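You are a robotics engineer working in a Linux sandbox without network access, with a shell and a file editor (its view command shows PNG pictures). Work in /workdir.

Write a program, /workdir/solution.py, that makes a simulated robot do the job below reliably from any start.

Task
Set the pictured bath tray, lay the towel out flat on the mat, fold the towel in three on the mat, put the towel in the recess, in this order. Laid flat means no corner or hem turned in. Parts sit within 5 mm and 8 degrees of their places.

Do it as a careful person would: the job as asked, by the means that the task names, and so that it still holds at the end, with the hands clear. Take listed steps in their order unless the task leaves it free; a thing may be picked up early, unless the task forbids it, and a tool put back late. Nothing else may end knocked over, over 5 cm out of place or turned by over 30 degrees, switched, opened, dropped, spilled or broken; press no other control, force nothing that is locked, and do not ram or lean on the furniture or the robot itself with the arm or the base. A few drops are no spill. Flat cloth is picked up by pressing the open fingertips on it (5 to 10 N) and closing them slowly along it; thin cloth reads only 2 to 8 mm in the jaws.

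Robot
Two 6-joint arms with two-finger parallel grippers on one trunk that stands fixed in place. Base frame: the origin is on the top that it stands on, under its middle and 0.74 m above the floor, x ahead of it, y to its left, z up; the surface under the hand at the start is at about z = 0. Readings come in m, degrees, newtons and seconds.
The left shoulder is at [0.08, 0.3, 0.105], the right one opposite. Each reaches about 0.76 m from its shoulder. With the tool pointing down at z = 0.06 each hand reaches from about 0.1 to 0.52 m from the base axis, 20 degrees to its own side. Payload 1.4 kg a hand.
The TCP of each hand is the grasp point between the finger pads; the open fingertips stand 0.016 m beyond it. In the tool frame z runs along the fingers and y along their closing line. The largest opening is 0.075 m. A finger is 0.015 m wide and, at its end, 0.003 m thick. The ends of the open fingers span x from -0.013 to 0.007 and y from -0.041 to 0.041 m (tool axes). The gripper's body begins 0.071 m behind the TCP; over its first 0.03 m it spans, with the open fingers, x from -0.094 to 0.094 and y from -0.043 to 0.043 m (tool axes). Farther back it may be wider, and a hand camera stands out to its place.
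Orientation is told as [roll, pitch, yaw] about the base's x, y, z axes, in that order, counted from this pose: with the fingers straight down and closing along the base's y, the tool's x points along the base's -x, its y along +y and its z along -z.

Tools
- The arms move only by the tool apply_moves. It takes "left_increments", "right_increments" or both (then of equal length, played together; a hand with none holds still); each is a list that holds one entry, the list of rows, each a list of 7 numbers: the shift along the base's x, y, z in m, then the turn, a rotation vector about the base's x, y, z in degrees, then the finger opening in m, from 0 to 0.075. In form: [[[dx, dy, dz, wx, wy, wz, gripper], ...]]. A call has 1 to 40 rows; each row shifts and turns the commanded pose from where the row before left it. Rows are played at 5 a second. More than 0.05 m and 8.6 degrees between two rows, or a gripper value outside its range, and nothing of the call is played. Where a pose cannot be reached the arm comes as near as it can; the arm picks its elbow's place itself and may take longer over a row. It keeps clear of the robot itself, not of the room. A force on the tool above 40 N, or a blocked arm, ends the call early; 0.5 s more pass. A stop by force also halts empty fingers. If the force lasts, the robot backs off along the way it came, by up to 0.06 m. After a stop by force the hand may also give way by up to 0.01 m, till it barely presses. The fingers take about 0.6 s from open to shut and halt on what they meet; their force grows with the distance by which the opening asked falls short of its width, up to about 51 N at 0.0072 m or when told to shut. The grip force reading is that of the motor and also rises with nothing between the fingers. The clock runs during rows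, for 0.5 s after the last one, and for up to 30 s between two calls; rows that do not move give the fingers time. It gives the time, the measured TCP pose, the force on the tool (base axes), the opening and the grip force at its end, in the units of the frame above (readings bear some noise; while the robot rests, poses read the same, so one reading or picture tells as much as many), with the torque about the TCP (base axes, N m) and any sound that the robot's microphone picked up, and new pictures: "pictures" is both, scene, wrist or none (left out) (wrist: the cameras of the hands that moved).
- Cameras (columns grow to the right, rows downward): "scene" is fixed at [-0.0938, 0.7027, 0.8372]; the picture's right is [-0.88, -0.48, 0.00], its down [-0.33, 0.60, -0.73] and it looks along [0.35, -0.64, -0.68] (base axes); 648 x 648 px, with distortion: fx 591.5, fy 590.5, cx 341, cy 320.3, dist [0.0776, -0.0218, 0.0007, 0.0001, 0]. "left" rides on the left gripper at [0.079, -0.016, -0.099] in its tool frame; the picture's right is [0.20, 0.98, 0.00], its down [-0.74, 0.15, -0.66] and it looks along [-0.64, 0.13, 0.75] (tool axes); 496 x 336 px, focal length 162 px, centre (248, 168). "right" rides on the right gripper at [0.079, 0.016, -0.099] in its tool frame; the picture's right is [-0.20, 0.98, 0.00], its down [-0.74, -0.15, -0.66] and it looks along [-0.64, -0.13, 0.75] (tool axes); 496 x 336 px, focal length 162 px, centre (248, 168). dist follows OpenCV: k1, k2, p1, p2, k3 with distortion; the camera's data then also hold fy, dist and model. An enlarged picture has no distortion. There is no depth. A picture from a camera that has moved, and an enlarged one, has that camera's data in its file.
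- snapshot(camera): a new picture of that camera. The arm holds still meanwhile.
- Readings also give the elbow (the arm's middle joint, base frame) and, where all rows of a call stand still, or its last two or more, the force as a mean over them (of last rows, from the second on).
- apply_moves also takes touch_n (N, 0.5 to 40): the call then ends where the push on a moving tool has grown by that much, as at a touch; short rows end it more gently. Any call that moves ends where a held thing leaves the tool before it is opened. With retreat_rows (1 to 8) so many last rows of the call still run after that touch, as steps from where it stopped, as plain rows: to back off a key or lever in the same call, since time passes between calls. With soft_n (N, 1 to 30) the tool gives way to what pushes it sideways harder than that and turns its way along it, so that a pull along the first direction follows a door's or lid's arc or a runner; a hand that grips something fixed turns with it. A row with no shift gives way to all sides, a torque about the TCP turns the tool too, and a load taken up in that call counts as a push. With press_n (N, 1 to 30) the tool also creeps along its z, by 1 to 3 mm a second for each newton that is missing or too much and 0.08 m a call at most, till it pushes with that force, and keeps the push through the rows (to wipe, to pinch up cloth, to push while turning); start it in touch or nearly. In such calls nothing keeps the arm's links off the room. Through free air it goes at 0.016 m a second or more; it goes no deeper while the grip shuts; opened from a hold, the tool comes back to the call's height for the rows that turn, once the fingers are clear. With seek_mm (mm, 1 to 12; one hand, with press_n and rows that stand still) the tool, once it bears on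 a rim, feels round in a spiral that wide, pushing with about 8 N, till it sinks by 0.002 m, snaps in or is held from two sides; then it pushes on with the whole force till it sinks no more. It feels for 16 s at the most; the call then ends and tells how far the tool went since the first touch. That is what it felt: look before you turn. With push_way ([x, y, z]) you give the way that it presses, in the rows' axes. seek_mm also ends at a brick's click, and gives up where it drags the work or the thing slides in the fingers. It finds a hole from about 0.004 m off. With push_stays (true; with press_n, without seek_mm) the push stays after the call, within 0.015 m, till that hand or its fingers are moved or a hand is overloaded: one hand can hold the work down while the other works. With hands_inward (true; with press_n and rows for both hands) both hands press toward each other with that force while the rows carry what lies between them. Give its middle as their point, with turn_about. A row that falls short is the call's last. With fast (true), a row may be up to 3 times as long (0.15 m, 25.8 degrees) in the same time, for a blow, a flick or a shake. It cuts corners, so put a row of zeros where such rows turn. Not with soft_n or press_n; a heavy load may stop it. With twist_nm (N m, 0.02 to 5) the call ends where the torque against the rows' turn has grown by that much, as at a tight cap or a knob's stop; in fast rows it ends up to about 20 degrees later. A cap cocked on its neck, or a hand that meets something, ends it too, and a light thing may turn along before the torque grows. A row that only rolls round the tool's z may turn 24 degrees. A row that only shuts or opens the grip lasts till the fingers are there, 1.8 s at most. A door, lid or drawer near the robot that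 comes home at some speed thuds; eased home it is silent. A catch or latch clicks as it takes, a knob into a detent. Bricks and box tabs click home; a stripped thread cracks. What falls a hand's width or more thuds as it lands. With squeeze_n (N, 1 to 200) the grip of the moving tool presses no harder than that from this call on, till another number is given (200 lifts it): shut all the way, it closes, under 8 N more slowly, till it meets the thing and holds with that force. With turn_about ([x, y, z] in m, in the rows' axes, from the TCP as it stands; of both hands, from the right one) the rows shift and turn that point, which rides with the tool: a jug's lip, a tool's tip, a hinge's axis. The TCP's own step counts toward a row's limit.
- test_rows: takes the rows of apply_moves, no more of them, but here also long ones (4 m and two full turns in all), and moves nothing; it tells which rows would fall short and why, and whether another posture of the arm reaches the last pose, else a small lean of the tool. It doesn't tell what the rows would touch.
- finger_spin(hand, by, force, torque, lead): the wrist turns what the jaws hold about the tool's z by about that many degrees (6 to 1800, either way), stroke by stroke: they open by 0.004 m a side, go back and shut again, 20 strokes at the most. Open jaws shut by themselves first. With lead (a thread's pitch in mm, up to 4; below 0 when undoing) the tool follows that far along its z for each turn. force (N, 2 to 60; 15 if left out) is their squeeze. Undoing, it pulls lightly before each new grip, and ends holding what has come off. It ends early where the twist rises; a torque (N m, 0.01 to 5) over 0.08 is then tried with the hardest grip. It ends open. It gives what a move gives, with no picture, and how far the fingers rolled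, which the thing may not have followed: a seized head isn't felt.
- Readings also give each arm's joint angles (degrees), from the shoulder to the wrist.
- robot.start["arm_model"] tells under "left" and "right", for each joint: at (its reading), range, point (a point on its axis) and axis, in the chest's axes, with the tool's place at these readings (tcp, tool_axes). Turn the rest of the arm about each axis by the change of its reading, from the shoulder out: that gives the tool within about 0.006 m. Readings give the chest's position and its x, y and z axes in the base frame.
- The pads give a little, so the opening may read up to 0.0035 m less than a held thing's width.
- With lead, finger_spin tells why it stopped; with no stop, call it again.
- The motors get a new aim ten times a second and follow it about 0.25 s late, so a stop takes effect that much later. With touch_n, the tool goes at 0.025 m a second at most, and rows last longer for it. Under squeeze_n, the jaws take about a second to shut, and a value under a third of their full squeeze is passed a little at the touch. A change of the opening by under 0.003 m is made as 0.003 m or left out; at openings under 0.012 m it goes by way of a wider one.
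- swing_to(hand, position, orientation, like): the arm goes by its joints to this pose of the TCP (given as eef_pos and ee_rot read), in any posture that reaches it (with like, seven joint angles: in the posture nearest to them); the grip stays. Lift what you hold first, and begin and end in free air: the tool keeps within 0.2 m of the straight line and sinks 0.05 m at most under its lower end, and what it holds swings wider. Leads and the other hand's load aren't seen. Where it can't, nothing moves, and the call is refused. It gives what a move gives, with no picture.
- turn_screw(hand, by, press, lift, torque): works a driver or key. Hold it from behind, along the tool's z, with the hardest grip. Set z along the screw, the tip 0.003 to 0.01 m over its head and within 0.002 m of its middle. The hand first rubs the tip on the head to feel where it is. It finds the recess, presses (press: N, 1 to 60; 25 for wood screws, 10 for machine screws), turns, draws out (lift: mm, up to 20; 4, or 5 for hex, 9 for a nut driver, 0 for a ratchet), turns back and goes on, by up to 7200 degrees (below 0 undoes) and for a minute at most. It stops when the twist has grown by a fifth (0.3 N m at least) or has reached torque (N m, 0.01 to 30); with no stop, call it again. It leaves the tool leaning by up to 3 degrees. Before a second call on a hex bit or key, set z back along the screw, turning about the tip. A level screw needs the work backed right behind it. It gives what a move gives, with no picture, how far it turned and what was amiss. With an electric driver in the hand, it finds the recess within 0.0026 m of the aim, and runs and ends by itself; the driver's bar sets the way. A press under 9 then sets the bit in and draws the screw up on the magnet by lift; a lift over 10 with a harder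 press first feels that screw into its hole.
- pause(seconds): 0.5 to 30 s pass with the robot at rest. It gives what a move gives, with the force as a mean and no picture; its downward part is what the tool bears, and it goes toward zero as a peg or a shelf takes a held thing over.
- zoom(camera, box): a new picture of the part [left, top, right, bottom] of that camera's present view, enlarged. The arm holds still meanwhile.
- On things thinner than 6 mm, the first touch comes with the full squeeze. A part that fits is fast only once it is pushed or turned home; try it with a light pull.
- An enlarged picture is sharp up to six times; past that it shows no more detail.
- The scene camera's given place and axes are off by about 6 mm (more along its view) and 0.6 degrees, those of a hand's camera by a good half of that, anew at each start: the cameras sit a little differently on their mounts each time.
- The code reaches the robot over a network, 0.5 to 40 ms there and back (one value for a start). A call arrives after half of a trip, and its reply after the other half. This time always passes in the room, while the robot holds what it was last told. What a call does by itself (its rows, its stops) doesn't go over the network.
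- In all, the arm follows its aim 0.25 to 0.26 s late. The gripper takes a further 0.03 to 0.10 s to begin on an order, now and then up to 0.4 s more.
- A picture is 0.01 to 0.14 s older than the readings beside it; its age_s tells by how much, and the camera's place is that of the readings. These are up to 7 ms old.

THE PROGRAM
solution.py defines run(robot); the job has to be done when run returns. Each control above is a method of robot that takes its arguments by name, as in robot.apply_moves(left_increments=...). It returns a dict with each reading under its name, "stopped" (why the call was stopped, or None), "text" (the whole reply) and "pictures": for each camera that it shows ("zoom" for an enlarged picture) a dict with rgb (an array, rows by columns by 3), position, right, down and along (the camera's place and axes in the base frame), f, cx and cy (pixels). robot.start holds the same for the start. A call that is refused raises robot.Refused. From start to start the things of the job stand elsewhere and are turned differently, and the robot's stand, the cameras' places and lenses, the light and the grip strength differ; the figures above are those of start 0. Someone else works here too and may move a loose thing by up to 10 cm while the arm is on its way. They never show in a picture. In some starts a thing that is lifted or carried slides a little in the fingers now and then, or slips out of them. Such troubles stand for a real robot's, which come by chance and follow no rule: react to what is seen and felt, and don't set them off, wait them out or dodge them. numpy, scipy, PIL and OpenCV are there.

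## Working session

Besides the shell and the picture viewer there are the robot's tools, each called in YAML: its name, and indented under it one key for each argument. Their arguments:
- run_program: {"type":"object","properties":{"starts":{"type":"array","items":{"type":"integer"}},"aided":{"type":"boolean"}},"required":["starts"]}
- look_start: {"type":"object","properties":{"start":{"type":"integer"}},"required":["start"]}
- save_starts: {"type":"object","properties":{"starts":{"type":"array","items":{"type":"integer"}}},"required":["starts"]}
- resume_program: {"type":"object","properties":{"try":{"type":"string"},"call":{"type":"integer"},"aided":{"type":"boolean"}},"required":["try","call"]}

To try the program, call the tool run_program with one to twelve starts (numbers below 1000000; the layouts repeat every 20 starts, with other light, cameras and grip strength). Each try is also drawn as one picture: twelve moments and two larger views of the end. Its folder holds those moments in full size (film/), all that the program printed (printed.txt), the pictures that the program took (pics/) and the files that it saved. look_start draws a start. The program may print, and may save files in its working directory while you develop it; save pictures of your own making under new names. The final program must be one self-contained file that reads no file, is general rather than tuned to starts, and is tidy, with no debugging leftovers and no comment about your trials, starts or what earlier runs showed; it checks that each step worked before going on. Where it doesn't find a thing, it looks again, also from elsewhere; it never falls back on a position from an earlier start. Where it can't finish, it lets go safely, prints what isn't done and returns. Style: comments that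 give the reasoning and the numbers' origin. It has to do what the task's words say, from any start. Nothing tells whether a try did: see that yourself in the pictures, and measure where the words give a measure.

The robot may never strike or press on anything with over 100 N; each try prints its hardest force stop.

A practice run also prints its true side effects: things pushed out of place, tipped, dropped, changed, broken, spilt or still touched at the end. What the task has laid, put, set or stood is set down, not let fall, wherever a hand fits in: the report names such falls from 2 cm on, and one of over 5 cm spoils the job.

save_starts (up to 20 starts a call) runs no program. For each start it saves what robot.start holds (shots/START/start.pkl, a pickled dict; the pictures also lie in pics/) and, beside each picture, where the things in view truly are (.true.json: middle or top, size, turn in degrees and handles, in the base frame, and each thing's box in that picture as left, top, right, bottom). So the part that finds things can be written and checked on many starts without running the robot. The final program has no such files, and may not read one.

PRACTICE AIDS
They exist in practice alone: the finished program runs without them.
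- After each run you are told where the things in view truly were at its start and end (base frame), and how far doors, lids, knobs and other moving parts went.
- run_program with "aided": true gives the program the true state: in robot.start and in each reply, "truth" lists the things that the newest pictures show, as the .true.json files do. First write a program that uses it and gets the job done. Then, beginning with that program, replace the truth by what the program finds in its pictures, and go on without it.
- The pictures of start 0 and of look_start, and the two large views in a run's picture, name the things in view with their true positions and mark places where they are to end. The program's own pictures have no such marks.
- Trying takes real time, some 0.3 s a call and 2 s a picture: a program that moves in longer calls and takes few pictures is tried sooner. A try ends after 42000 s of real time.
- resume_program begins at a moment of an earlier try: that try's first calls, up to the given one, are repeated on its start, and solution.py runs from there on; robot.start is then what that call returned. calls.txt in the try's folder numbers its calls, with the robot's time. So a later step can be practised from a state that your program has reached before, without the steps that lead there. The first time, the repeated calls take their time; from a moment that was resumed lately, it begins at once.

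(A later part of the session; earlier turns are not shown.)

```bash
cd /workdir; wc -l src/*.py dev/*.py; cat src/a_geometry.py
```

```text
   305 src/a_geometry.py
   490 src/b_vision.py
   336 src/c_motion.py
   212 src/d_things.py
   300 src/e_tray.py
    15 dev/a1.py
    62 dev/a2.py
    24 dev/a3.py
     8 dev/build.py
    15 dev/cache.py
    21 dev/cache2.py
    92 dev/core0.py
   117 dev/core1.py
    11 dev/dry.py
    24 dev/e1.py
    27 dev/e2.py
    19 dev/e3.py
   124 dev/e4.py
    12 dev/e5.py
    20 dev/e6.py
    31 dev/fake.py
     6 dev/fakecloth.py
    18 dev/kin0.py
    82 dev/lib.py
     1 dev/model.py
    13 dev/mont.py
    13 dev/reach.py
    33 dev/rec.py
    16 dev/sc.py
    19 dev/sc2.py
    31 dev/sc3.py
    12 dev/t1.py
     7 dev/t10.py
    11 dev/t11.py
    11 dev/t12.py
    17 dev/t13.py
    15 dev/t14.py
     9 dev/t15.py
    30 dev/t16.py
    20 dev/t17.py
     9 dev/t2.py
     6 dev/t3.py
    13 dev/t4.py
     6 dev/t5.py
    36 dev/t6.py
    18 dev/t7.py
    15 dev/t8.py
    20 dev/t9.py
    14 dev/tcal.py
    91 dev/trk0.py
    66 dev/trk1.py
    24 dev/vis0.py
  2947 total
import collections
import copy
import functools
import itertools
import math

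import cv2
import numpy as np
from scipy import ndimage
from scipy.spatial.distance import cdist
from scipy.spatial.transform import Rotation

# Lengths are in metres and angles in radians unless a name or comment says degrees.
# A pose is a 4x4 matrix in the base frame.
DEG = math.pi / 180
UP = np.array([0.0, 0.0, 1.0])
FULL_OPEN = 0.075
AJAR = 0.014  # nearly shut fingers hide least from the camera; below 0.012 they move slowly
TIP = 0.016  # the fingertips stand this far beyond the TCP


class Trouble(Exception):
    """A step could not be done; the text says which."""


# ---------------------------------------------------------------- geometry

def rot(vector):
    return cv2.Rodrigues(np.asarray(vector, float))[0]


def rotvec(matrix):
    return Rotation.from_matrix(matrix).as_rotvec()


def pose(place, axes=None):
    result = np.eye(4)
    result[:3, 3] = place
    if axes is not None:
        result[:3, :3] = axes
    return result


def flat_pose(x, y, yaw, z=0.0):
    return pose([x, y, z], rot(yaw * UP))


def apply(frame, points):
    return np.asarray(points, float) @ frame[:3, :3].T + frame[:3, 3]


def inverse(frame):
    return pose(-frame[:3, :3].T @ frame[:3, 3], frame[:3, :3].T)


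def nudged(frame, step):
    """The pose shifted by step[:3] and turned about its own origin by step[3:] (base axes)."""
    return pose(frame[:3, 3] + step[:3], rot(step[3:]) @ frame[:3, :3])


def shifted(frame, shift):
    return pose(frame[:3, 3] + shift, frame[:3, :3])


def between(start, end, share):
    turn = rotvec(end[:3, :3] @ start[:3, :3].T)
    return nudged(start, share * np.r_[end[:3, 3] - start[:3, 3], turn])


def norm(vector):
    return float(np.linalg.norm(vector))


def unit(vector):
    return np.asarray(vector, float) / max(norm(vector), 1e-12)


def heading(vector):
    return math.atan2(vector[1], vector[0])


def level(angle):
    return np.array([math.cos(angle), math.sin(angle), 0.0])


def wrap(angle, period=2 * math.pi):
    return (angle + period / 2) % period - period / 2


def tool_axes(yaw, tilt=0.0, toward=None):
    """Fingers down, turned by yaw, then leant by tilt so that they point toward a heading."""
    toward = yaw if toward is None else toward
    return rot(tilt * level(toward - 90 * DEG)) @ rot(yaw * UP) @ np.diag([-1.0, 1.0, -1.0])


def box_corners(xs, ys, zs):
    return np.array(list(itertools.product(xs, ys, zs)), float)


def solid_distance(gaps):
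    """Signed distance to a solid from the gaps to its pairs of faces (last axis)."""
    return np.linalg.norm(np.maximum(gaps, 0), axis=-1) + np.minimum(gaps.max(axis=-1), 0)


def hand_solids(width):
    """Convex parts of the hand in the tool frame: two wedge fingers and the body.

    Tip and body sizes are from the robot's description, the wedges from its pictures."""
    wedge = np.vstack([box_corners((-0.008, 0.007), (0, 0.003), (TIP,)),
                       box_corners((-0.085, 0.007), (0, 0.022), (-0.062, -0.075))])
    fingers = [(wedge + [0, width / 2, 0]) * [1, side, 1] for side in (-1, 1)]
    return fingers + [box_corners((-0.09, -0.003), (-0.043, 0.043), (-0.064, -0.1))]


# Points about 1 cm apart on these solids: on a finger whose inner face is y = 0, and on the body.
FINGER_SKIN = np.array([(x, y, TIP - 0.078 * share) for share in np.linspace(0, 1, 9)
                        for x in np.linspace(-0.008 - 0.077 * share, 0.007, 2 + round(7 * share))
                        for y in (0, 0.003 + 0.019 * share)])
BODY_SKIN = box_corners(np.linspace(-0.09, -0.003, 7), np.linspace(-0.043, 0.043, 7), (-0.064, -0.095))


def as_balls(points):
    return np.column_stack([points, np.zeros(len(points))])


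# ---------------------------------------------------------------- the arm

class Arm:
    """One arm: base yaw, three pitches, wrist yaw and roll.

    Joint vectors are motor angles. `error` holds what the calibration has learnt of how the
    real arm differs from them, so `hand` and `solve` deal in true poses."""

    # With these motor angles the upper arm stands upright and the tool points along +x.
    STRAIGHT = np.radians([0, 0, 90, 0, 90, 0])
    AXES = np.array([[0, 0, 1], [0, 1, 0], [0, 1, 0], [0, 1, 0], [0, 0, 1], [1, 0, 0]], float)
    # One sigma of the unknowns: joint zeros (the description's 2 to 6 degrees), sag per N m
    # of four joints, the camera's seat (shift, turn) and the arm's foot (shift, lean).
    ERROR_SIGMA = np.r_[[2.5 * DEG] * 6, np.radians([0.3, 0.3, 1.0, 1.0]),
                        [0.0035] * 3, [0.4 * DEG] * 3, [0.0015] * 3, [0.2 * DEG] * 2]

    def __init__(self, name, start):
        self.name = name
        model = start["arm_model"][name]
        self.used = [i for i, axis in enumerate(model["axis"]) if any(axis)]
        self.limits = np.radians(model["range"])[self.used]
        frame, points, axes = pose(start["chest position"]), [], []
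        for i, angle in zip(self.used, self.STRAIGHT):
            axis, point = unit(model["axis"][i]), np.array(model["point"][i])
            points.append(apply(frame, point))
            axes.append(frame[:3, :3] @ axis)
            turn = rot(axis * (angle - model["at"][i] * DEG))
            frame = frame @ pose(point - turn @ point, turn)
        self.signs = np.sign(np.sum(np.array(axes) * self.AXES, axis=1))
        points[4] = points[5] = np.array([points[4][0], points[0][1], points[5][2]])  # where both axes cross
        self.foot = points[0]
        self.base = np.array([[*self.foot[:2], z, 0.052] for z in (0.03, 0.1)])  # as balls
        self.links = np.diff(points + [apply(frame, model["tcp"])], axis=0) * [1, 0, 1]
        self.error = np.zeros(len(self.ERROR_SIGMA))
        # Friction stops each joint about this far short of its command.
        self.lag = np.radians([0.33, 0.8, 0.9, 0.45, 0.4, 0.7])
        self.read(start)
        self.command = self.q.copy()
        self.grip = min(self.width, FULL_OPEN)
        self.mount = inverse(self.chain(self.q)[0]) @ camera_pose(start["pictures"][name])

    def read(self, reply):
        axes = Rotation.from_euler("xyz", reply[self.name + "_ee_rot"], degrees=True).as_matrix()
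        self.read_pose(pose(reply[self.name + "_eef_pos"], axes @ tool_axes(0)),
                       np.radians(reply[self.name + "_joint angles"])[self.used])
        self.width = reply[self.name + "_gripper_width"]

    def read_pose(self, tool, rough):
        """Poses are read ten times finer than the joints, so the angles are taken from them."""
        fine = self.unchain(tool)
        self.q = fine if fine is not None and np.abs(fine - rough).max() < 2 * DEG else rough

    def chain(self, q):
        """Tool pose, joint points and joint axes of a perfect arm."""
        axes, place, points, hinges = np.eye(3), self.foot, [], []
        for axis, link, sign, angle in zip(self.AXES, self.links, self.signs, q - self.STRAIGHT):
            points.append(place)
            hinges.append(sign * axes @ axis)
            axes = axes @ rot(axis * sign * angle)
            place = place + axes @ link
        tool = axes @ np.array([[0, 0, 1.0], [0, 1, 0], [-1, 0, 0]])
        return pose(place, tool), np.array(points), np.array(hinges)

    def unchain(self, tool):
        """The inverse of `chain` with the elbow up, or None."""
        wrist = apply(tool, [self.links[5][2], 0, -self.links[5][0]]) - self.foot
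        swing = heading(wrist)
        along, across, up = rot(-swing * UP) @ tool[:3, 2]
        pitch, yaw = math.atan2(-up, along), math.asin(np.clip(across, -1, 1))
        r = math.hypot(*wrist[:2]) - self.links[0][0] - self.links[3][0] * math.cos(pitch)
        z = wrist[2] - self.links[0][2] + self.links[3][0] * math.sin(pitch)
        upper, fore = norm(self.links[1]), norm(self.links[2])
        cosine = (r * r + z * z - upper * upper - fore * fore) / (2 * upper * fore)
        if abs(cosine) > 1:
            return None
        bend = math.acos(cosine)
        shoulder = math.atan2(r, z) - math.atan2(fore * math.sin(bend), upper + fore * cosine)
        elbow = bend - math.atan2(self.links[2][0], self.links[2][2])
        closing = (rot(swing * UP) @ rot([0, pitch, 0]) @ rot(yaw * UP)).T @ tool[:3, 1]
        angles = [swing, shoulder, elbow, wrap(pitch - shoulder - elbow), yaw,
                  math.atan2(closing[2], closing[1])]
        return self.STRAIGHT + self.signs * angles

    def load(self, q):
        """Rough gravity torque (N m) on the three pitches and the wrist yaw; sag grows with it."""
        _, shoulder, elbow, wrist, yaw, _ = (q - self.STRAIGHT) * self.signs
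        pitch = shoulder + elbow + wrist
        hand = 1.5 * math.cos(pitch) * math.cos(yaw)
        fore = hand + 5.0 * math.cos(shoulder + elbow - 0.24)
        return np.array([fore + 8.3 * math.sin(shoulder), fore, hand,
                         -self.signs[4] * math.sin(pitch) * math.sin(yaw)])

    def slip(self, q):
        """True joint angles less the motors' angles."""
        return self.error[:6] + np.r_[0, self.error[6:10] * self.load(q), 0]

    def stand(self):
        """Shift and lean of the whole arm about its foot."""
        lean = rot(np.r_[self.error[19:21], 0])
        return pose(self.foot + self.error[16:19] - lean @ self.foot, lean)

    def hand(self, q=None):
        q = self.q if q is None else q
        return self.stand() @ self.chain(q + self.slip(q))[0]

    def camera(self, q=None):
        return self.hand(q) @ nudged(self.mount, self.error[10:16])

    def camera_slopes(self, q):
        """How the camera shifts and turns with each entry of `error`."""
        tool, points, hinges = self.chain(q + self.slip(q))
        eye = apply(tool, self.mount[:3, 3])
        joints = np.vstack([np.cross(hinges, eye - points).T, hinges.T])
        lean = np.vstack([np.cross(np.eye(3)[:2], eye - self.foot).T, np.eye(3)[:, :2]])
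        return np.hstack([joints, joints[:, 1:5] * self.load(q), np.kron(np.eye(2), tool[:3, :3]),
                          np.eye(6)[:, :3], lean])

    def solve(self, tool, margin=2.5 * DEG):
        """Motor angles that put the real hand at this pose, or None."""
        true = self.unchain(inverse(self.stand()) @ tool)
        if true is None:
            return None
        q = true - self.slip(true - self.slip(true))
        # A nearly straight elbow (14 degrees) makes the joints race, so it counts as a limit.
        inside = (q > self.limits[:, 0] + margin).all() and (q < self.limits[:, 1] - margin).all()
        return q if inside and q[2] > 28 * DEG else None

    def bearing(self, place):
        return heading(np.asarray(place[:2]) - self.foot[:2])

    def links_as_balls(self, q):
        """Balls (x, y, z, radius) round the camera with its stalk, the motors and the links."""
        tool, joints, hinges = self.chain(q + self.slip(q))
        eye = self.mount[:3, 3]
        local = [[*(eye + [0.003, 0, -0.004]), 0.019], [*(eye * [0.65, 1, 1.08]), 0.012],
                 [*(eye * [0.3, 1, 1.08]), 0.012], [-0.044, 0, -0.125, 0.04]]
        balls = [[*apply(tool, ball[:3]), ball[3]] for ball in local]
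        balls += [[*joints[4], 0.04], [*(joints[4] + 0.06 * self.signs[4] * hinges[4]), 0.037]]
        for a, b in zip(joints[1:3], joints[2:4]):
            balls += [[*(a + share * (b - a)), 0.048] for share in (0.25, 0.5, 0.75, 1)]
        return np.array(balls)

    def bulk(self, q):
        """The whole arm as a few balls."""
        hand = apply(self.hand(q), [[-0.005, 0, -0.01], [-0.045, 0, -0.075]])
        return np.vstack([np.column_stack([hand, [0.045, 0.068]]), self.links_as_balls(q)])

    def aims(self, path):
        """Commands for a path of postures: each joint is sent past its aim by its friction's lag."""
        place, commands = self.q, [self.command]
        for q in path:
            moves = abs(q - place) > 0.06 * DEG
            commands.append(np.where(moves, q + self.lag * np.sign(q - place), commands[-1]))
            place = np.where(moves, q, place)
        return commands

    def anchor(self, before, commands):
        """Infer the standing command from where the joints came to rest, as it cannot be read.

        A joint that was last sent one way lags on that side; without known commands (after
        a stop or a press) its own movement tells the side."""
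        if commands is None:
            side = np.where(abs(self.q - before) > 0.15 * DEG, np.sign(self.q - before), 0)
        else:
            side = np.zeros(6)
            for step in np.diff(commands, axis=0):
                side = np.where(step != 0, np.sign(step), side)
        self.command = self.q + np.where(side != 0, side * self.lag, np.clip(self.command - before, -self.lag, self.lag))

    def rows(self, commands, grips):
        tools = [self.chain(q)[0] for q in commands]
        return [[*(b[:3, 3] - a[:3, 3]), *(rotvec(b[:3, :3] @ a[:3, :3].T) / DEG), grip]
                for a, b, grip in zip(tools, tools[1:], grips)]


def camera_pose(picture):
    u, _, v = np.linalg.svd(np.array([picture["right"], picture["down"], picture["along"]]).T)
    return pose(picture["position"], u @ v)
```

```bash
cd /workdir; cat src/b_vision.py
```

```text
# ---------------------------------------------------------------- pictures

BALL = np.array([unit(way) for way in itertools.product((-1, 0, 1), repeat=3) if any(way)])


class View:
    """A picture with the pose of its camera and a mask of what the own hand hides."""

    def __init__(self, picture, frame, casts=None):
        """`casts` collects the table's hue as this camera has shown it so far."""
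        self.frame = frame
        self.rgb = np.asarray(picture["rgb"])
        self.size = np.array(self.rgb.shape[1::-1])
        self.focal = np.array([picture["f"], picture.get("fy", picture["f"])])
        self.centre = np.array([picture["cx"], picture["cy"]])
        self.dist = picture.get("dist")
        self.smooth = cv2.GaussianBlur(self.rgb.astype(np.float32), (0, 0), 0.7)
        self.white = self.find_white([] if casts is None else casts)
        self.hidden = np.zeros(self.rgb.shape[:2], np.float32)
        self.fitted = False  # whether tray or mat have confirmed the pose
        self.maps = {}

    def find_white(self, casts):
        """The table's colour: its hue is the commonest bright and nearly grey one, and stays
        with the camera; its brightness follows each picture's exposure."""
        pixels = self.smooth[::3, ::3].reshape(-1, 3)
        pixels = pixels[(pixels.max(axis=1) < 245) & (pixels[:, 1] > 110)]
        hues = tint(pixels, np.ones(3))[:, :2]
        counts, reds, blues = np.histogram2d(*hues.T, (30, 34), ((-0.1, 0.2), (-0.32, 0.02)), weights=pixels[:, 1] ** 3)
        red, blue = np.unravel_index(ndimage.gaussian_filter(counts, 1.2).argmax(), counts.shape)
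        if counts.any() and len(casts) < 7:
            casts.append([reds[red] + 0.005, blues[blue] + 0.005])
        red, blue = np.median(casts, axis=0) if casts else (0.04, -0.14)
        table = pixels[np.linalg.norm(hues - [red, blue], axis=1) < 0.04, 1]
        green = np.clip(np.percentile(table, 65), 150, 220) if len(table) > 200 else 178.0
        return (green + 6) * np.exp([red, 0, blue]) - 6

    def at(self, frame):
        other = copy.copy(self)
        other.frame = frame
        return other

    @property
    def eye(self):
        return self.frame[:3, 3]

    def depth(self, points):
        return (np.asarray(points) - self.eye) @ self.frame[:3, 2]

    def project(self, points):
        local = (np.asarray(points) - self.eye) @ self.frame[:3, :3]
        flat = local[..., :2] / np.maximum(local[..., 2:], 1e-3)
        if self.dist is not None:  # the tangential terms are below a tenth of a pixel
            square = np.minimum(np.sum(flat * flat, axis=-1, keepdims=True), 1.5)
            flat = flat * (1 + square * (self.dist[0] + square * (self.dist[1] + square * self.dist[4])))
        return flat * self.focal + self.centre

    def on_plane(self, pixels, z):
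        """Where the pixels' rays meet a level plane (for cameras without distortion)."""
        flat = (np.asarray(pixels, float) - self.centre) / self.focal
        rays = np.concatenate([flat, np.ones_like(flat[..., :1])], axis=-1) @ self.frame[:3, :3].T
        return self.eye + rays * (z - self.eye[2]) / np.minimum(rays[..., 2:], -1e-3)

    def sample(self, pixels, image=None):
        image = self.smooth if image is None else image
        grid = np.clip(pixels - 0.5, -9, 9999).astype(np.float32).reshape(-1, pixels.shape[-2], 2)
        values = cv2.remap(image, grid, None, cv2.INTER_LINEAR, borderMode=cv2.BORDER_REPLICATE)
        return values.reshape(pixels.shape[:-1] + image.shape[2:])

    def shows(self, pixels):
        inside = ((pixels > 1) & (pixels < self.size - 1)).all(axis=-1)
        return inside & (self.sample(pixels, self.hidden) < 0.1)

    def hide(self, points, rim=0.002):
        """Mask a convex solid, with a rim for the error of its place."""
        if self.depth(points).min() > 0.005:
            hull = cv2.convexHull(np.clip(self.project(points) - 0.5, -9999, 9999).round().astype(np.int32))
            cv2.fillConvexPoly(self.hidden, hull, 1.0)
            thickness = 2 * rim * self.focal[0] / self.depth(points).mean()
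            cv2.polylines(self.hidden, [hull], True, 1.0, max(1, round(thickness)))

    def hide_balls(self, balls):
        for *centre, radius in balls:
            if self.depth(centre) > 1.3 * radius:
                self.hide(centre + radius * BALL)

    def tint(self, pixels):
        return tint(self.sample(pixels), self.white)

    def looks(self, likeness):
        """How much each pixel looks like a material."""
        if likeness not in self.maps:
            self.maps[likeness] = likeness(tint(self.smooth, self.white)).astype(np.float32)
        return self.maps[likeness]

    def without(self, solids):
        """A copy in which these convex solids are masked too."""
        other = copy.copy(self)
        other.hidden = self.hidden.copy()
        for points in solids:
            other.hide(points)
        return other

    def telling(self, pixels):
        """Where the colour says something: not hidden, not burnt out, and not as dark as a motor."""
        colours = self.sample(pixels)
        return self.shows(pixels) & (colours.max(axis=-1) < 250) & (colours[..., 1] > 0.3 * self.white[1])


def tint(rgb, white):
    """Log red/green, log blue/green and log brightness against the table's colour; then the raw green.

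    The first two hardly change in shadow or with the camera's colour cast."""
    red, green, blue = np.moveaxis(np.log((rgb + 6.0) / (white + 6.0)), -1, 0)
    return np.stack([red - green, blue - green, green, rgb[..., 1]], axis=-1)


def above(value, limit, softness):
    return np.clip((value - limit) / (2 * softness) + 0.5, 0, 1)


def warmth(t):
    return t[..., 0] - t[..., 1]


def blueness(t):
    """Log blue/green, less the yellowness that shadows have here."""
    return t[..., 1] - 0.1 * np.minimum(t[..., 2], 0)


# How much a tint looks like each material, from 0 to 1. The limits lie between the tints that
# these materials and their usual backgrounds have in light and in shade.

def like_wood(t):
    return above(warmth(t), 0.35, 0.12) * above(t[..., 0], 0.0, 0.05)


def like_mat(t):
    return above(-t[..., 0], 0.17, 0.06) * above(-t[..., 1], -0.16, 0.05)


def like_towel(t):
    return above(t[..., 1], 0.17, 0.06) * above(t[..., 1] - t[..., 0], 0.26, 0.08)


def like_teal(t):
    return above(-t[..., 0], 0.42, 0.12) * above(t[..., 1] - 0.4 * t[..., 0], 0.05, 0.08)


def like_green(t):
    return above(-t[..., 0], 0.3, 0.08) * above(-t[..., 1] + 0.3 * t[..., 0], 0.02, 0.07)


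def like_purple(t):
    return above(t[..., 0], 0.12, 0.06) * above(t[..., 1], 0.18, 0.1)


def like_card(t):
    return above(t[..., 0], 0.11, 0.04) * above(-t[..., 1], 0.25, 0.08) * above(-t[..., 2], 0.2, 0.15)


def like_soap(t):
    yellow = above(-blueness(t), 0.11, 0.05) * above(t[..., 2] - t[..., 1], -0.6, 0.2)
    burnt_out = above(t[..., 3], 243, 7)
    return np.maximum(yellow, burnt_out) * above(t[..., 0], -0.2, 0.05) * above(-t[..., 0] - 0.25 * t[..., 1], -0.06, 0.03)


def like_slate(t):
    cool = blueness(t) - t[..., 0]
    grey_blue = above(cool, 0.09, 0.04) * above(-blueness(t), -0.24, 0.04) * above(t[..., 0], -0.3, 0.06)
    return np.maximum(grey_blue, like_black(t))


def like_black(t):
    return above(-t[..., 2], 1.0, 0.3) * above(-abs(t[..., 0]), -0.25, 0.08) * above(-t[..., 1], -0.2, 0.08)


def like_pale(t):
    return above(-np.hypot(t[..., 0], blueness(t)), -0.14, 0.05) * above(t[..., 2], -0.9, 0.25)


def like_clutter(t):
    """Any colour but those of the grey table and of the blue strip that the robot stands on."""
    strip = np.hypot(t[..., 0] + 0.15, blueness(t) - 0.28)
    return above(np.minimum(np.hypot(t[..., 0], blueness(t)), strip), 0.2, 0.04)


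def table_grid(x_range, y_range, step):
    """Points on the table; the first index runs along x, the second along y."""
    x, y = np.meshgrid(np.arange(*x_range, step), np.arange(*y_range, step), indexing="ij")
    return np.stack([x, y, np.zeros_like(x)], axis=-1)


# ---------------------------------------------------------------- fitting models to edges

# A kind of edge is a function of the tints inside and outside it. It gives how well they fit,
# and whether the picture gets brighter (1), darker (-1) or changes in any way (0) going outward.

def wood_ends(inner, outer):
    return (warmth(inner) > 0.2) & (warmth(inner) > warmth(outer) + 0.13), 0


def wood_darkens(inner, outer):
    return warmth(inner) > 0.2, -1


def hollow_ends(inner, outer):
    return (warmth(inner) > 0.15) & (warmth(outer) > 0.15), 1


def mat_ends(inner, outer):
    return (inner[..., 0] < -0.12) & (outer[..., 0] > inner[..., 0] + 0.06), 0


@functools.cache
def material_ends(likeness):
    def kind(inner, outer):
        inside = likeness(inner)
        return 0.25 + 0.3 * inside + 0.45 * np.maximum(inside - likeness(outer), 0), 0
    return kind


def find_edges(view, pixels, normals, kinds, reach):
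    """For each sample, the offset along its normal to the best edge within its reach (or NaN)."""
    span = math.ceil(reach.max()) + 2
    steps = np.arange(-span, span + 0.1, 0.5)
    line = pixels[:, None] + steps[None, :, None] * normals[:, None]
    along = normals[:, None, ::-1] * [1, -1]
    colours = sum(view.sample(line + k * along) for k in (-1, 0, 1)) / 3
    steps = steps[4:-4]
    change, tints = colours[:, 5:-3] - colours[:, 3:-5], tint(colours, view.white)
    slope, fitting = np.linalg.norm(change, axis=2), np.zeros(change.shape[:2])
    for kind in set(kinds):
        rows = kinds == kind
        fitting[rows], sign = kind(tints[rows, :-8], tints[rows, 8:])
        if sign:
            slope[rows] = sign * change[rows].sum(axis=2) / math.sqrt(3)
    fitting *= (slope >= np.roll(slope, 1, axis=1)) & (slope >= np.roll(slope, -1, axis=1))
    fitting *= view.shows(line[:, 4:-4]) & (abs(steps) < reach[:, None])
    # Grain grows with the root of the brightness; beyond 3 times the grain, nearness counts more.
    strength = slope / np.sqrt(colours[:, 4:-4].mean(axis=2) + 10)
    score = np.minimum(strength, 2.4 + 0.2 * strength) * np.exp(-0.7 * (steps / reach[:, None]) ** 2) * fitting
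    rows, best = np.arange(len(pixels)), np.clip(score.argmax(axis=1), 1, len(steps) - 2)
    before, peak, after = slope[rows, best - 1], slope[rows, best], slope[rows, best + 1]
    offsets = steps[best] + 0.25 * (before - after) / np.minimum(before - 2 * peak + after, -1e-6)
    return np.where(score[rows, best] > 0.5, offsets, np.nan)


def slopes_of(function, x):
    value = function(x)
    return value, np.stack([(function(x + 1e-6 * e) - value) / 1e-6 for e in np.eye(len(x))], axis=-1)


def fit_edges(model, prior, start=None, doubt=1.0):
    """Fit unknowns x (mean zero, covariance `prior`) so that a model's edges lie on the pictures'.

    model(x) yields (view, pixels_of, normals, kinds, pixels per metre) for each picture.
    The search narrows round by round from `doubt` times the prior's spread. Returns x, its
    covariance and the number of samples in view and of those that found their edge."""
    x = np.zeros(len(prior)) if start is None else start.copy()
    pull, covariance, count, found = np.linalg.inv(prior), prior, 0, 0
    for share in (1.0, 0.6, 0.3, 0.1, 0.0):
        parts, count = [], 0
        for view, pixels_of, normals, kinds, scale in model(x):
            pixels, slopes = slopes_of(pixels_of, x)
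            keep = view.shows(pixels) if len(pixels) else np.zeros(0, bool)
            if not keep.any():
                continue
            slopes = np.einsum("ni,nij->nj", normals, slopes)[keep]
            # Edges are good to a quarter of a pixel and the models to a quarter of a millimetre.
            noise = np.hypot(0.25, 0.00025 * scale[keep])
            spread = doubt * share * np.sqrt(np.einsum("ni,ij,nj->n", slopes, prior, slopes))
            reach = np.minimum(2.5 * spread + 1 + 3.5 * noise, 30)
            offsets = find_edges(view, pixels[keep], normals[keep], kinds[keep], reach)
            good = np.isfinite(offsets)
            parts.append(np.column_stack([offsets, noise, reach, slopes])[good])
            count += keep.sum()
        data = np.vstack(parts) if parts else np.zeros((0, 3 + len(x)))
        offsets, noise, reach, slopes = data[:, 0], data[:, 1], data[:, 2], data[:, 3:]
        step = np.zeros(len(x))
        for tolerance in (1.0, 0.5, 0.3, 0.2, 0.15, 0.15):
            misses = offsets - slopes @ step
            # Neighbouring samples err together, so each counts as a ninth of a measurement.
            weights = 1 / (1 + (misses / np.maximum(noise, tolerance * reach)) ** 2) / (3 * noise) ** 2
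            covariance = np.linalg.inv(pull + slopes.T @ (weights[:, None] * slopes))
            step = covariance @ (slopes.T @ (weights * offsets) - pull @ x)
        x = x + step
        found = int(np.sum(abs(offsets - slopes @ step) < 2.5 * noise))
    return x, covariance, int(count), found


def outward(view, points, tangents):
    """Outward picture normals of an outline that runs anticlockwise seen from above."""
    along = view.project(points + 1e-4 * tangents) - view.project(points)
    along /= np.linalg.norm(along, axis=1, keepdims=True) + 1e-12
    return along[:, ::-1] * [-1, 1]


# ---------------------------------------------------------------- tray and mat

# The tray in its own frame: x along its length toward the mouthwash hole, y toward the recess.
# Outer sizes are the product's; the hollows were measured in enlarged pictures.
TRAY_HALF = np.array([0.175, 0.125])
TRAY_TOP = 0.024
ROW_Y = -0.072
HOLE_X = {"mouthwash": 0.1365, "lotion": 0.0743, "bath oil": 0.012, "tub": -0.0582}
POCKET_X, POCKET_HALF = -0.135, np.array([0.027, 0.0382])
RECESS_Y, RECESS_HALF, RECESS_FLOOR = 0.049, np.array([0.1667, 0.0677]), 0.006
WALL_X = 0.41  # the wall behind the tray
MAT_HALF = 0.185


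def rectangle(centre, half, z, step, trim):
    """Points and tangents along a rectangle, anticlockwise, leaving out its rounded corners."""
    corners = np.asarray(centre) + np.asarray(half) * [[-1, -1], [1, -1], [1, 1], [-1, 1]]
    rows = []
    for a, b in zip(corners, np.roll(corners, -1, axis=0)):
        way = unit(b - a)
        rows += [[*(a + s * way), z, *way, 0] for s in np.arange(trim, norm(b - a) - trim, step)]
    return np.array(rows)


def circle(centre, radius, z, count):
    turn = np.linspace(0, 2 * math.pi, count, endpoint=False)
    cos, sin = np.cos(turn), np.sin(turn)
    return np.column_stack([centre[0] + radius * cos, centre[1] + radius * sin, z + 0 * cos, -sin, cos, 0 * cos])


# The hollows have a 2 mm chamfer; its lower edge is the one that shows.
TRAY_RIM = rectangle((0, 0), TRAY_HALF, TRAY_TOP - 0.0004, 0.006, 0.008)
TRAY_HOLLOWS = np.vstack(
    [rectangle((0, RECESS_Y), RECESS_HALF, TRAY_TOP - 0.002, 0.006, 0.008),
     rectangle((POCKET_X, ROW_Y), POCKET_HALF, TRAY_TOP - 0.002, 0.004, 0.004)]
    + [circle((x, ROW_Y), 0.0216 if name == "tub" else 0.0163, TRAY_TOP - 0.002, 20)
       for name, x in HOLE_X.items()])
MAT_RIM = rectangle((0, 0), (MAT_HALF, MAT_HALF), 0.0, 0.006, 0.016)


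def inside_rectangle(points, place, half):
    """Distance inside (positive) a rectangle at place = (x, y, yaw)."""
    local = apply(inverse(flat_pose(*place)), points)
    return np.min(half - abs(local[..., :2]), axis=-1)


def card_clearance(points, tray):
    """Rough distance to the instruction card, which leans back behind the tray's far end."""
    x, y, z = np.moveaxis(apply(inverse(tray), points), -1, 0)
    gaps = np.stack([0.93 * (0.18 + 0.39 * z - x), abs(y - 0.035) - 0.195, z - 0.275], axis=-1)
    return solid_distance(gaps)


class Survey:
    """A Kalman filter over both arms' errors and the places of tray and mat.

    Every hand picture that shows some of their edges improves it, and gets its own exact pose."""

    # What the arm model leaves unexplained in one picture, and how far the tray may creep.
    PICTURE_NOISE = np.r_[[0.0009] * 3, [0.17 * DEG] * 3, 0.0002, 0.0002, 0.03 * DEG, [1e-5] * 3]

    def __init__(self, arms, tray, mat):
        self.arms = arms
        self.places = np.r_[tray, mat]
        # The scene camera's 6 mm and 0.6 degrees make about 2 cm on the table.
        sigma = np.r_[Arm.ERROR_SIGMA, Arm.ERROR_SIGMA, [0.02, 0.02, 3 * DEG] * 2]
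        self.covariance = np.diag(sigma ** 2)

    @property
    def tray(self):
        return flat_pose(*self.places[:3])

    @property
    def mat(self):
        return flat_pose(*self.places[3:])

    def doubt_tray(self):
        """Forget how exactly the tray's place was known."""
        self.covariance[-6:-3, -6:-3] += np.diag([0.03, 0.03, 8 * DEG]) ** 2

    def locate(self, view, arm, q):
        """The camera's pose as fitted to tray and mat, and whether the fit is sound."""
        count = len(Arm.ERROR_SIGMA)
        slopes = np.zeros((12, len(self.covariance)))
        first = self.arms.index(arm) * count
        slopes[:6, first:first + count] = arm.camera_slopes(q)
        slopes[6:, -6:] = np.eye(6)
        prior = slopes @ self.covariance @ slopes.T + np.diag(self.PICTURE_NOISE ** 2)
        vague = np.sqrt(np.diag(prior)[[0, 1, 2, 6, 7, 9, 10]].max()) > 0.03 or self.spread(view, prior) > 5
        start = self.fit_areas(view, prior) if vague else None
        doubt = min(1.0, 3 / max(self.spread(view, prior), 1e-6)) if vague else 1.0
        x, covariance, seen, found = fit_edges(lambda x: [self.edges(view, x)], prior, start, doubt)
        pull = np.linalg.inv(prior)
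        # 45 is far out for a chi-square of 12 degrees of freedom.
        if found < 25 or found < 0.35 * seen or x @ pull @ x > 45:
            return view.frame, False
        gain = self.covariance @ slopes.T @ pull
        change = gain @ x
        self.covariance = self.covariance - gain @ (prior - covariance) @ gain.T
        for k, each in enumerate(self.arms):
            each.error = each.error + change[k * count:(k + 1) * count]
        # Hand back the pose as measured against the tray's filtered place.
        fitted = flat_pose(*(self.places[:3] + x[6:9]))
        self.places = self.places + change[-6:]
        return self.tray @ inverse(fitted) @ nudged(view.frame, x[:6]), True

    def spread(self, view, prior):
        """How far off the expected edges may be, in pixels of a whole picture."""
        _, pixels_of, normals, _, _ = self.edges(view, np.zeros(12))
        pixels, slopes = slopes_of(pixels_of, np.zeros(12))
        keep = view.shows(pixels) if len(pixels) else []
        slopes = np.einsum("ni,nij->nj", normals, slopes)[keep]
        if not len(slopes):
            return 0.0
        spreads = np.sqrt(np.einsum("ni,ij,nj->n", slopes, prior, slopes))
        return float(np.percentile(spreads, 80)) * min(1.0, 170 / view.focal[0])

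    def edges(self, view, x):
        seen = view.at(nudged(view.frame, x[:6]))
        tray, mat = flat_pose(*(self.places[:3] + x[6:9])), flat_pose(*(self.places[3:] + x[9:]))
        samples = np.vstack([TRAY_RIM, TRAY_HOLLOWS, MAT_RIM])
        on_mat = (np.arange(len(samples)) >= len(samples) - len(MAT_RIM))[:, None]
        points = np.where(on_mat, apply(mat, samples[:, :3]), apply(tray, samples[:, :3]))
        tangents = np.where(on_mat, samples[:, 3:] @ mat[:3, :3].T, samples[:, 3:] @ tray[:3, :3].T)
        sight = seen.eye - points
        facing = np.sum(np.cross(tangents, UP) * sight, axis=1) > 0
        kinds = np.where(on_mat[:, 0], mat_ends, hollow_ends)
        kinds[:len(TRAY_RIM)] = np.where(facing[:len(TRAY_RIM)], wood_darkens, wood_ends)
        # The tray hides the mat's rim behind it, and the card stands on a part of it.
        grazing = points + sight * (TRAY_TOP + 0.003) / np.maximum(sight[:, 2:], 1e-3)
        covered = inside_rectangle(grazing, self.places[:3] + x[6:9], TRAY_HALF) > -0.002
        covered |= card_clearance(points, tray) < 0.004
        keep = (seen.depth(points) > 0.02) & ~(on_mat[:, 0] & covered)
        local, on_mat = samples[keep, :3], on_mat[keep]

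        def pixels_of(x):
            placed = np.where(on_mat, apply(flat_pose(*(self.places[3:] + x[9:])), local),
                              apply(flat_pose(*(self.places[:3] + x[6:9])), local))
            return view.at(nudged(view.frame, x[:6])).project(placed)

        normals = outward(seen, points[keep], tangents[keep])
        return view, pixels_of, normals, kinds[keep], view.focal[0] / seen.depth(points[keep])

    def fit_areas(self, view, prior):
        """A first fit, from afar: lay the tray on the wooden pixels and the mat on the green ones."""
        pixels = np.stack(np.meshgrid(*[np.arange(3.0, n, 6) for n in view.size]), axis=-1).reshape(-1, 2)
        colours = view.tint(pixels)
        ground = view.on_plane(pixels, 0.0)
        keep = view.telling(pixels) & (like_towel(colours) < 0.5)
        keep &= np.linalg.norm(ground - view.eye, axis=1) < 0.8
        pixels, colours = pixels[keep], colours[keep]
        labels = np.r_[like_wood(colours), like_mat(colours)]
        x, pull = np.zeros(12), np.linalg.inv(prior)

        def depths(x):
            seen = view.at(nudged(view.frame, x[:6]))
            tray = [inside_rectangle(seen.on_plane(pixels, z), self.places[:3] + x[6:9], TRAY_HALF)
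                    for z in (0.0, TRAY_TOP)]
            mat = inside_rectangle(seen.on_plane(pixels, 0.0), self.places[3:] + x[9:], MAT_HALF)
            return np.r_[np.maximum(*tray), np.where(tray[1] > 0, np.minimum(mat, -tray[1]), mat)]

        for blur in (0.015, 0.015, 0.012, 0.01, 0.008, 0.006, 0.005, 0.004, 0.003, 0.003):
            depth, slopes = slopes_of(depths, x)
            share = 0.5 + 0.5 * np.tanh(depth / blur / 2)
            slopes = slopes * (share * (1 - share) / blur)[:, None]
            x = x + np.linalg.solve(pull + slopes.T @ slopes, slopes.T @ (labels - share) - pull @ x)
        return x


def find_rectangle(views, likeness, half, z):
    """(x, y, yaw) of the rectangle of this colour within reach, or None; hidden parts do no harm."""
    step = 0.005
    grid = table_grid((0.0, 0.7), (-0.75, 0.75), step)
    votes, voters = 0.0, 1e-6
    for view in views:
        pixels = view.project(grid + z * UP)
        voting = view.telling(pixels) & (view.depth(grid) > 0.02)
        votes, voters = votes + voting * likeness(view.tint(pixels)), voters + voting
    mask = np.minimum(2 * votes / voters, 1).astype(np.float32)
    reach = step * math.ceil((norm(half) + 0.04) / step)
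    patch = table_grid((-reach, reach + step / 2), (-reach, reach + step / 2), step)
    best = (0.4 * 4 * half[0] * half[1] / step ** 2, None)  # at least 40 % of it must show
    for yaw in np.radians(np.arange(-90, 90, 3) if half[0] != half[1] else np.arange(-45, 45, 3)):
        depth = inside_rectangle(patch, (0, 0, yaw), half)
        kernel = np.where(depth > 0, 1.0, -1.0 * (depth > -0.03)).astype(np.float32)
        score = cv2.filter2D(mask, -1, kernel, borderType=cv2.BORDER_CONSTANT)
        cell = np.unravel_index(score.argmax(), score.shape)
        if score[cell] > best[0]:
            best = (score[cell], np.r_[grid[cell][:2], yaw])
    return best[1]
```

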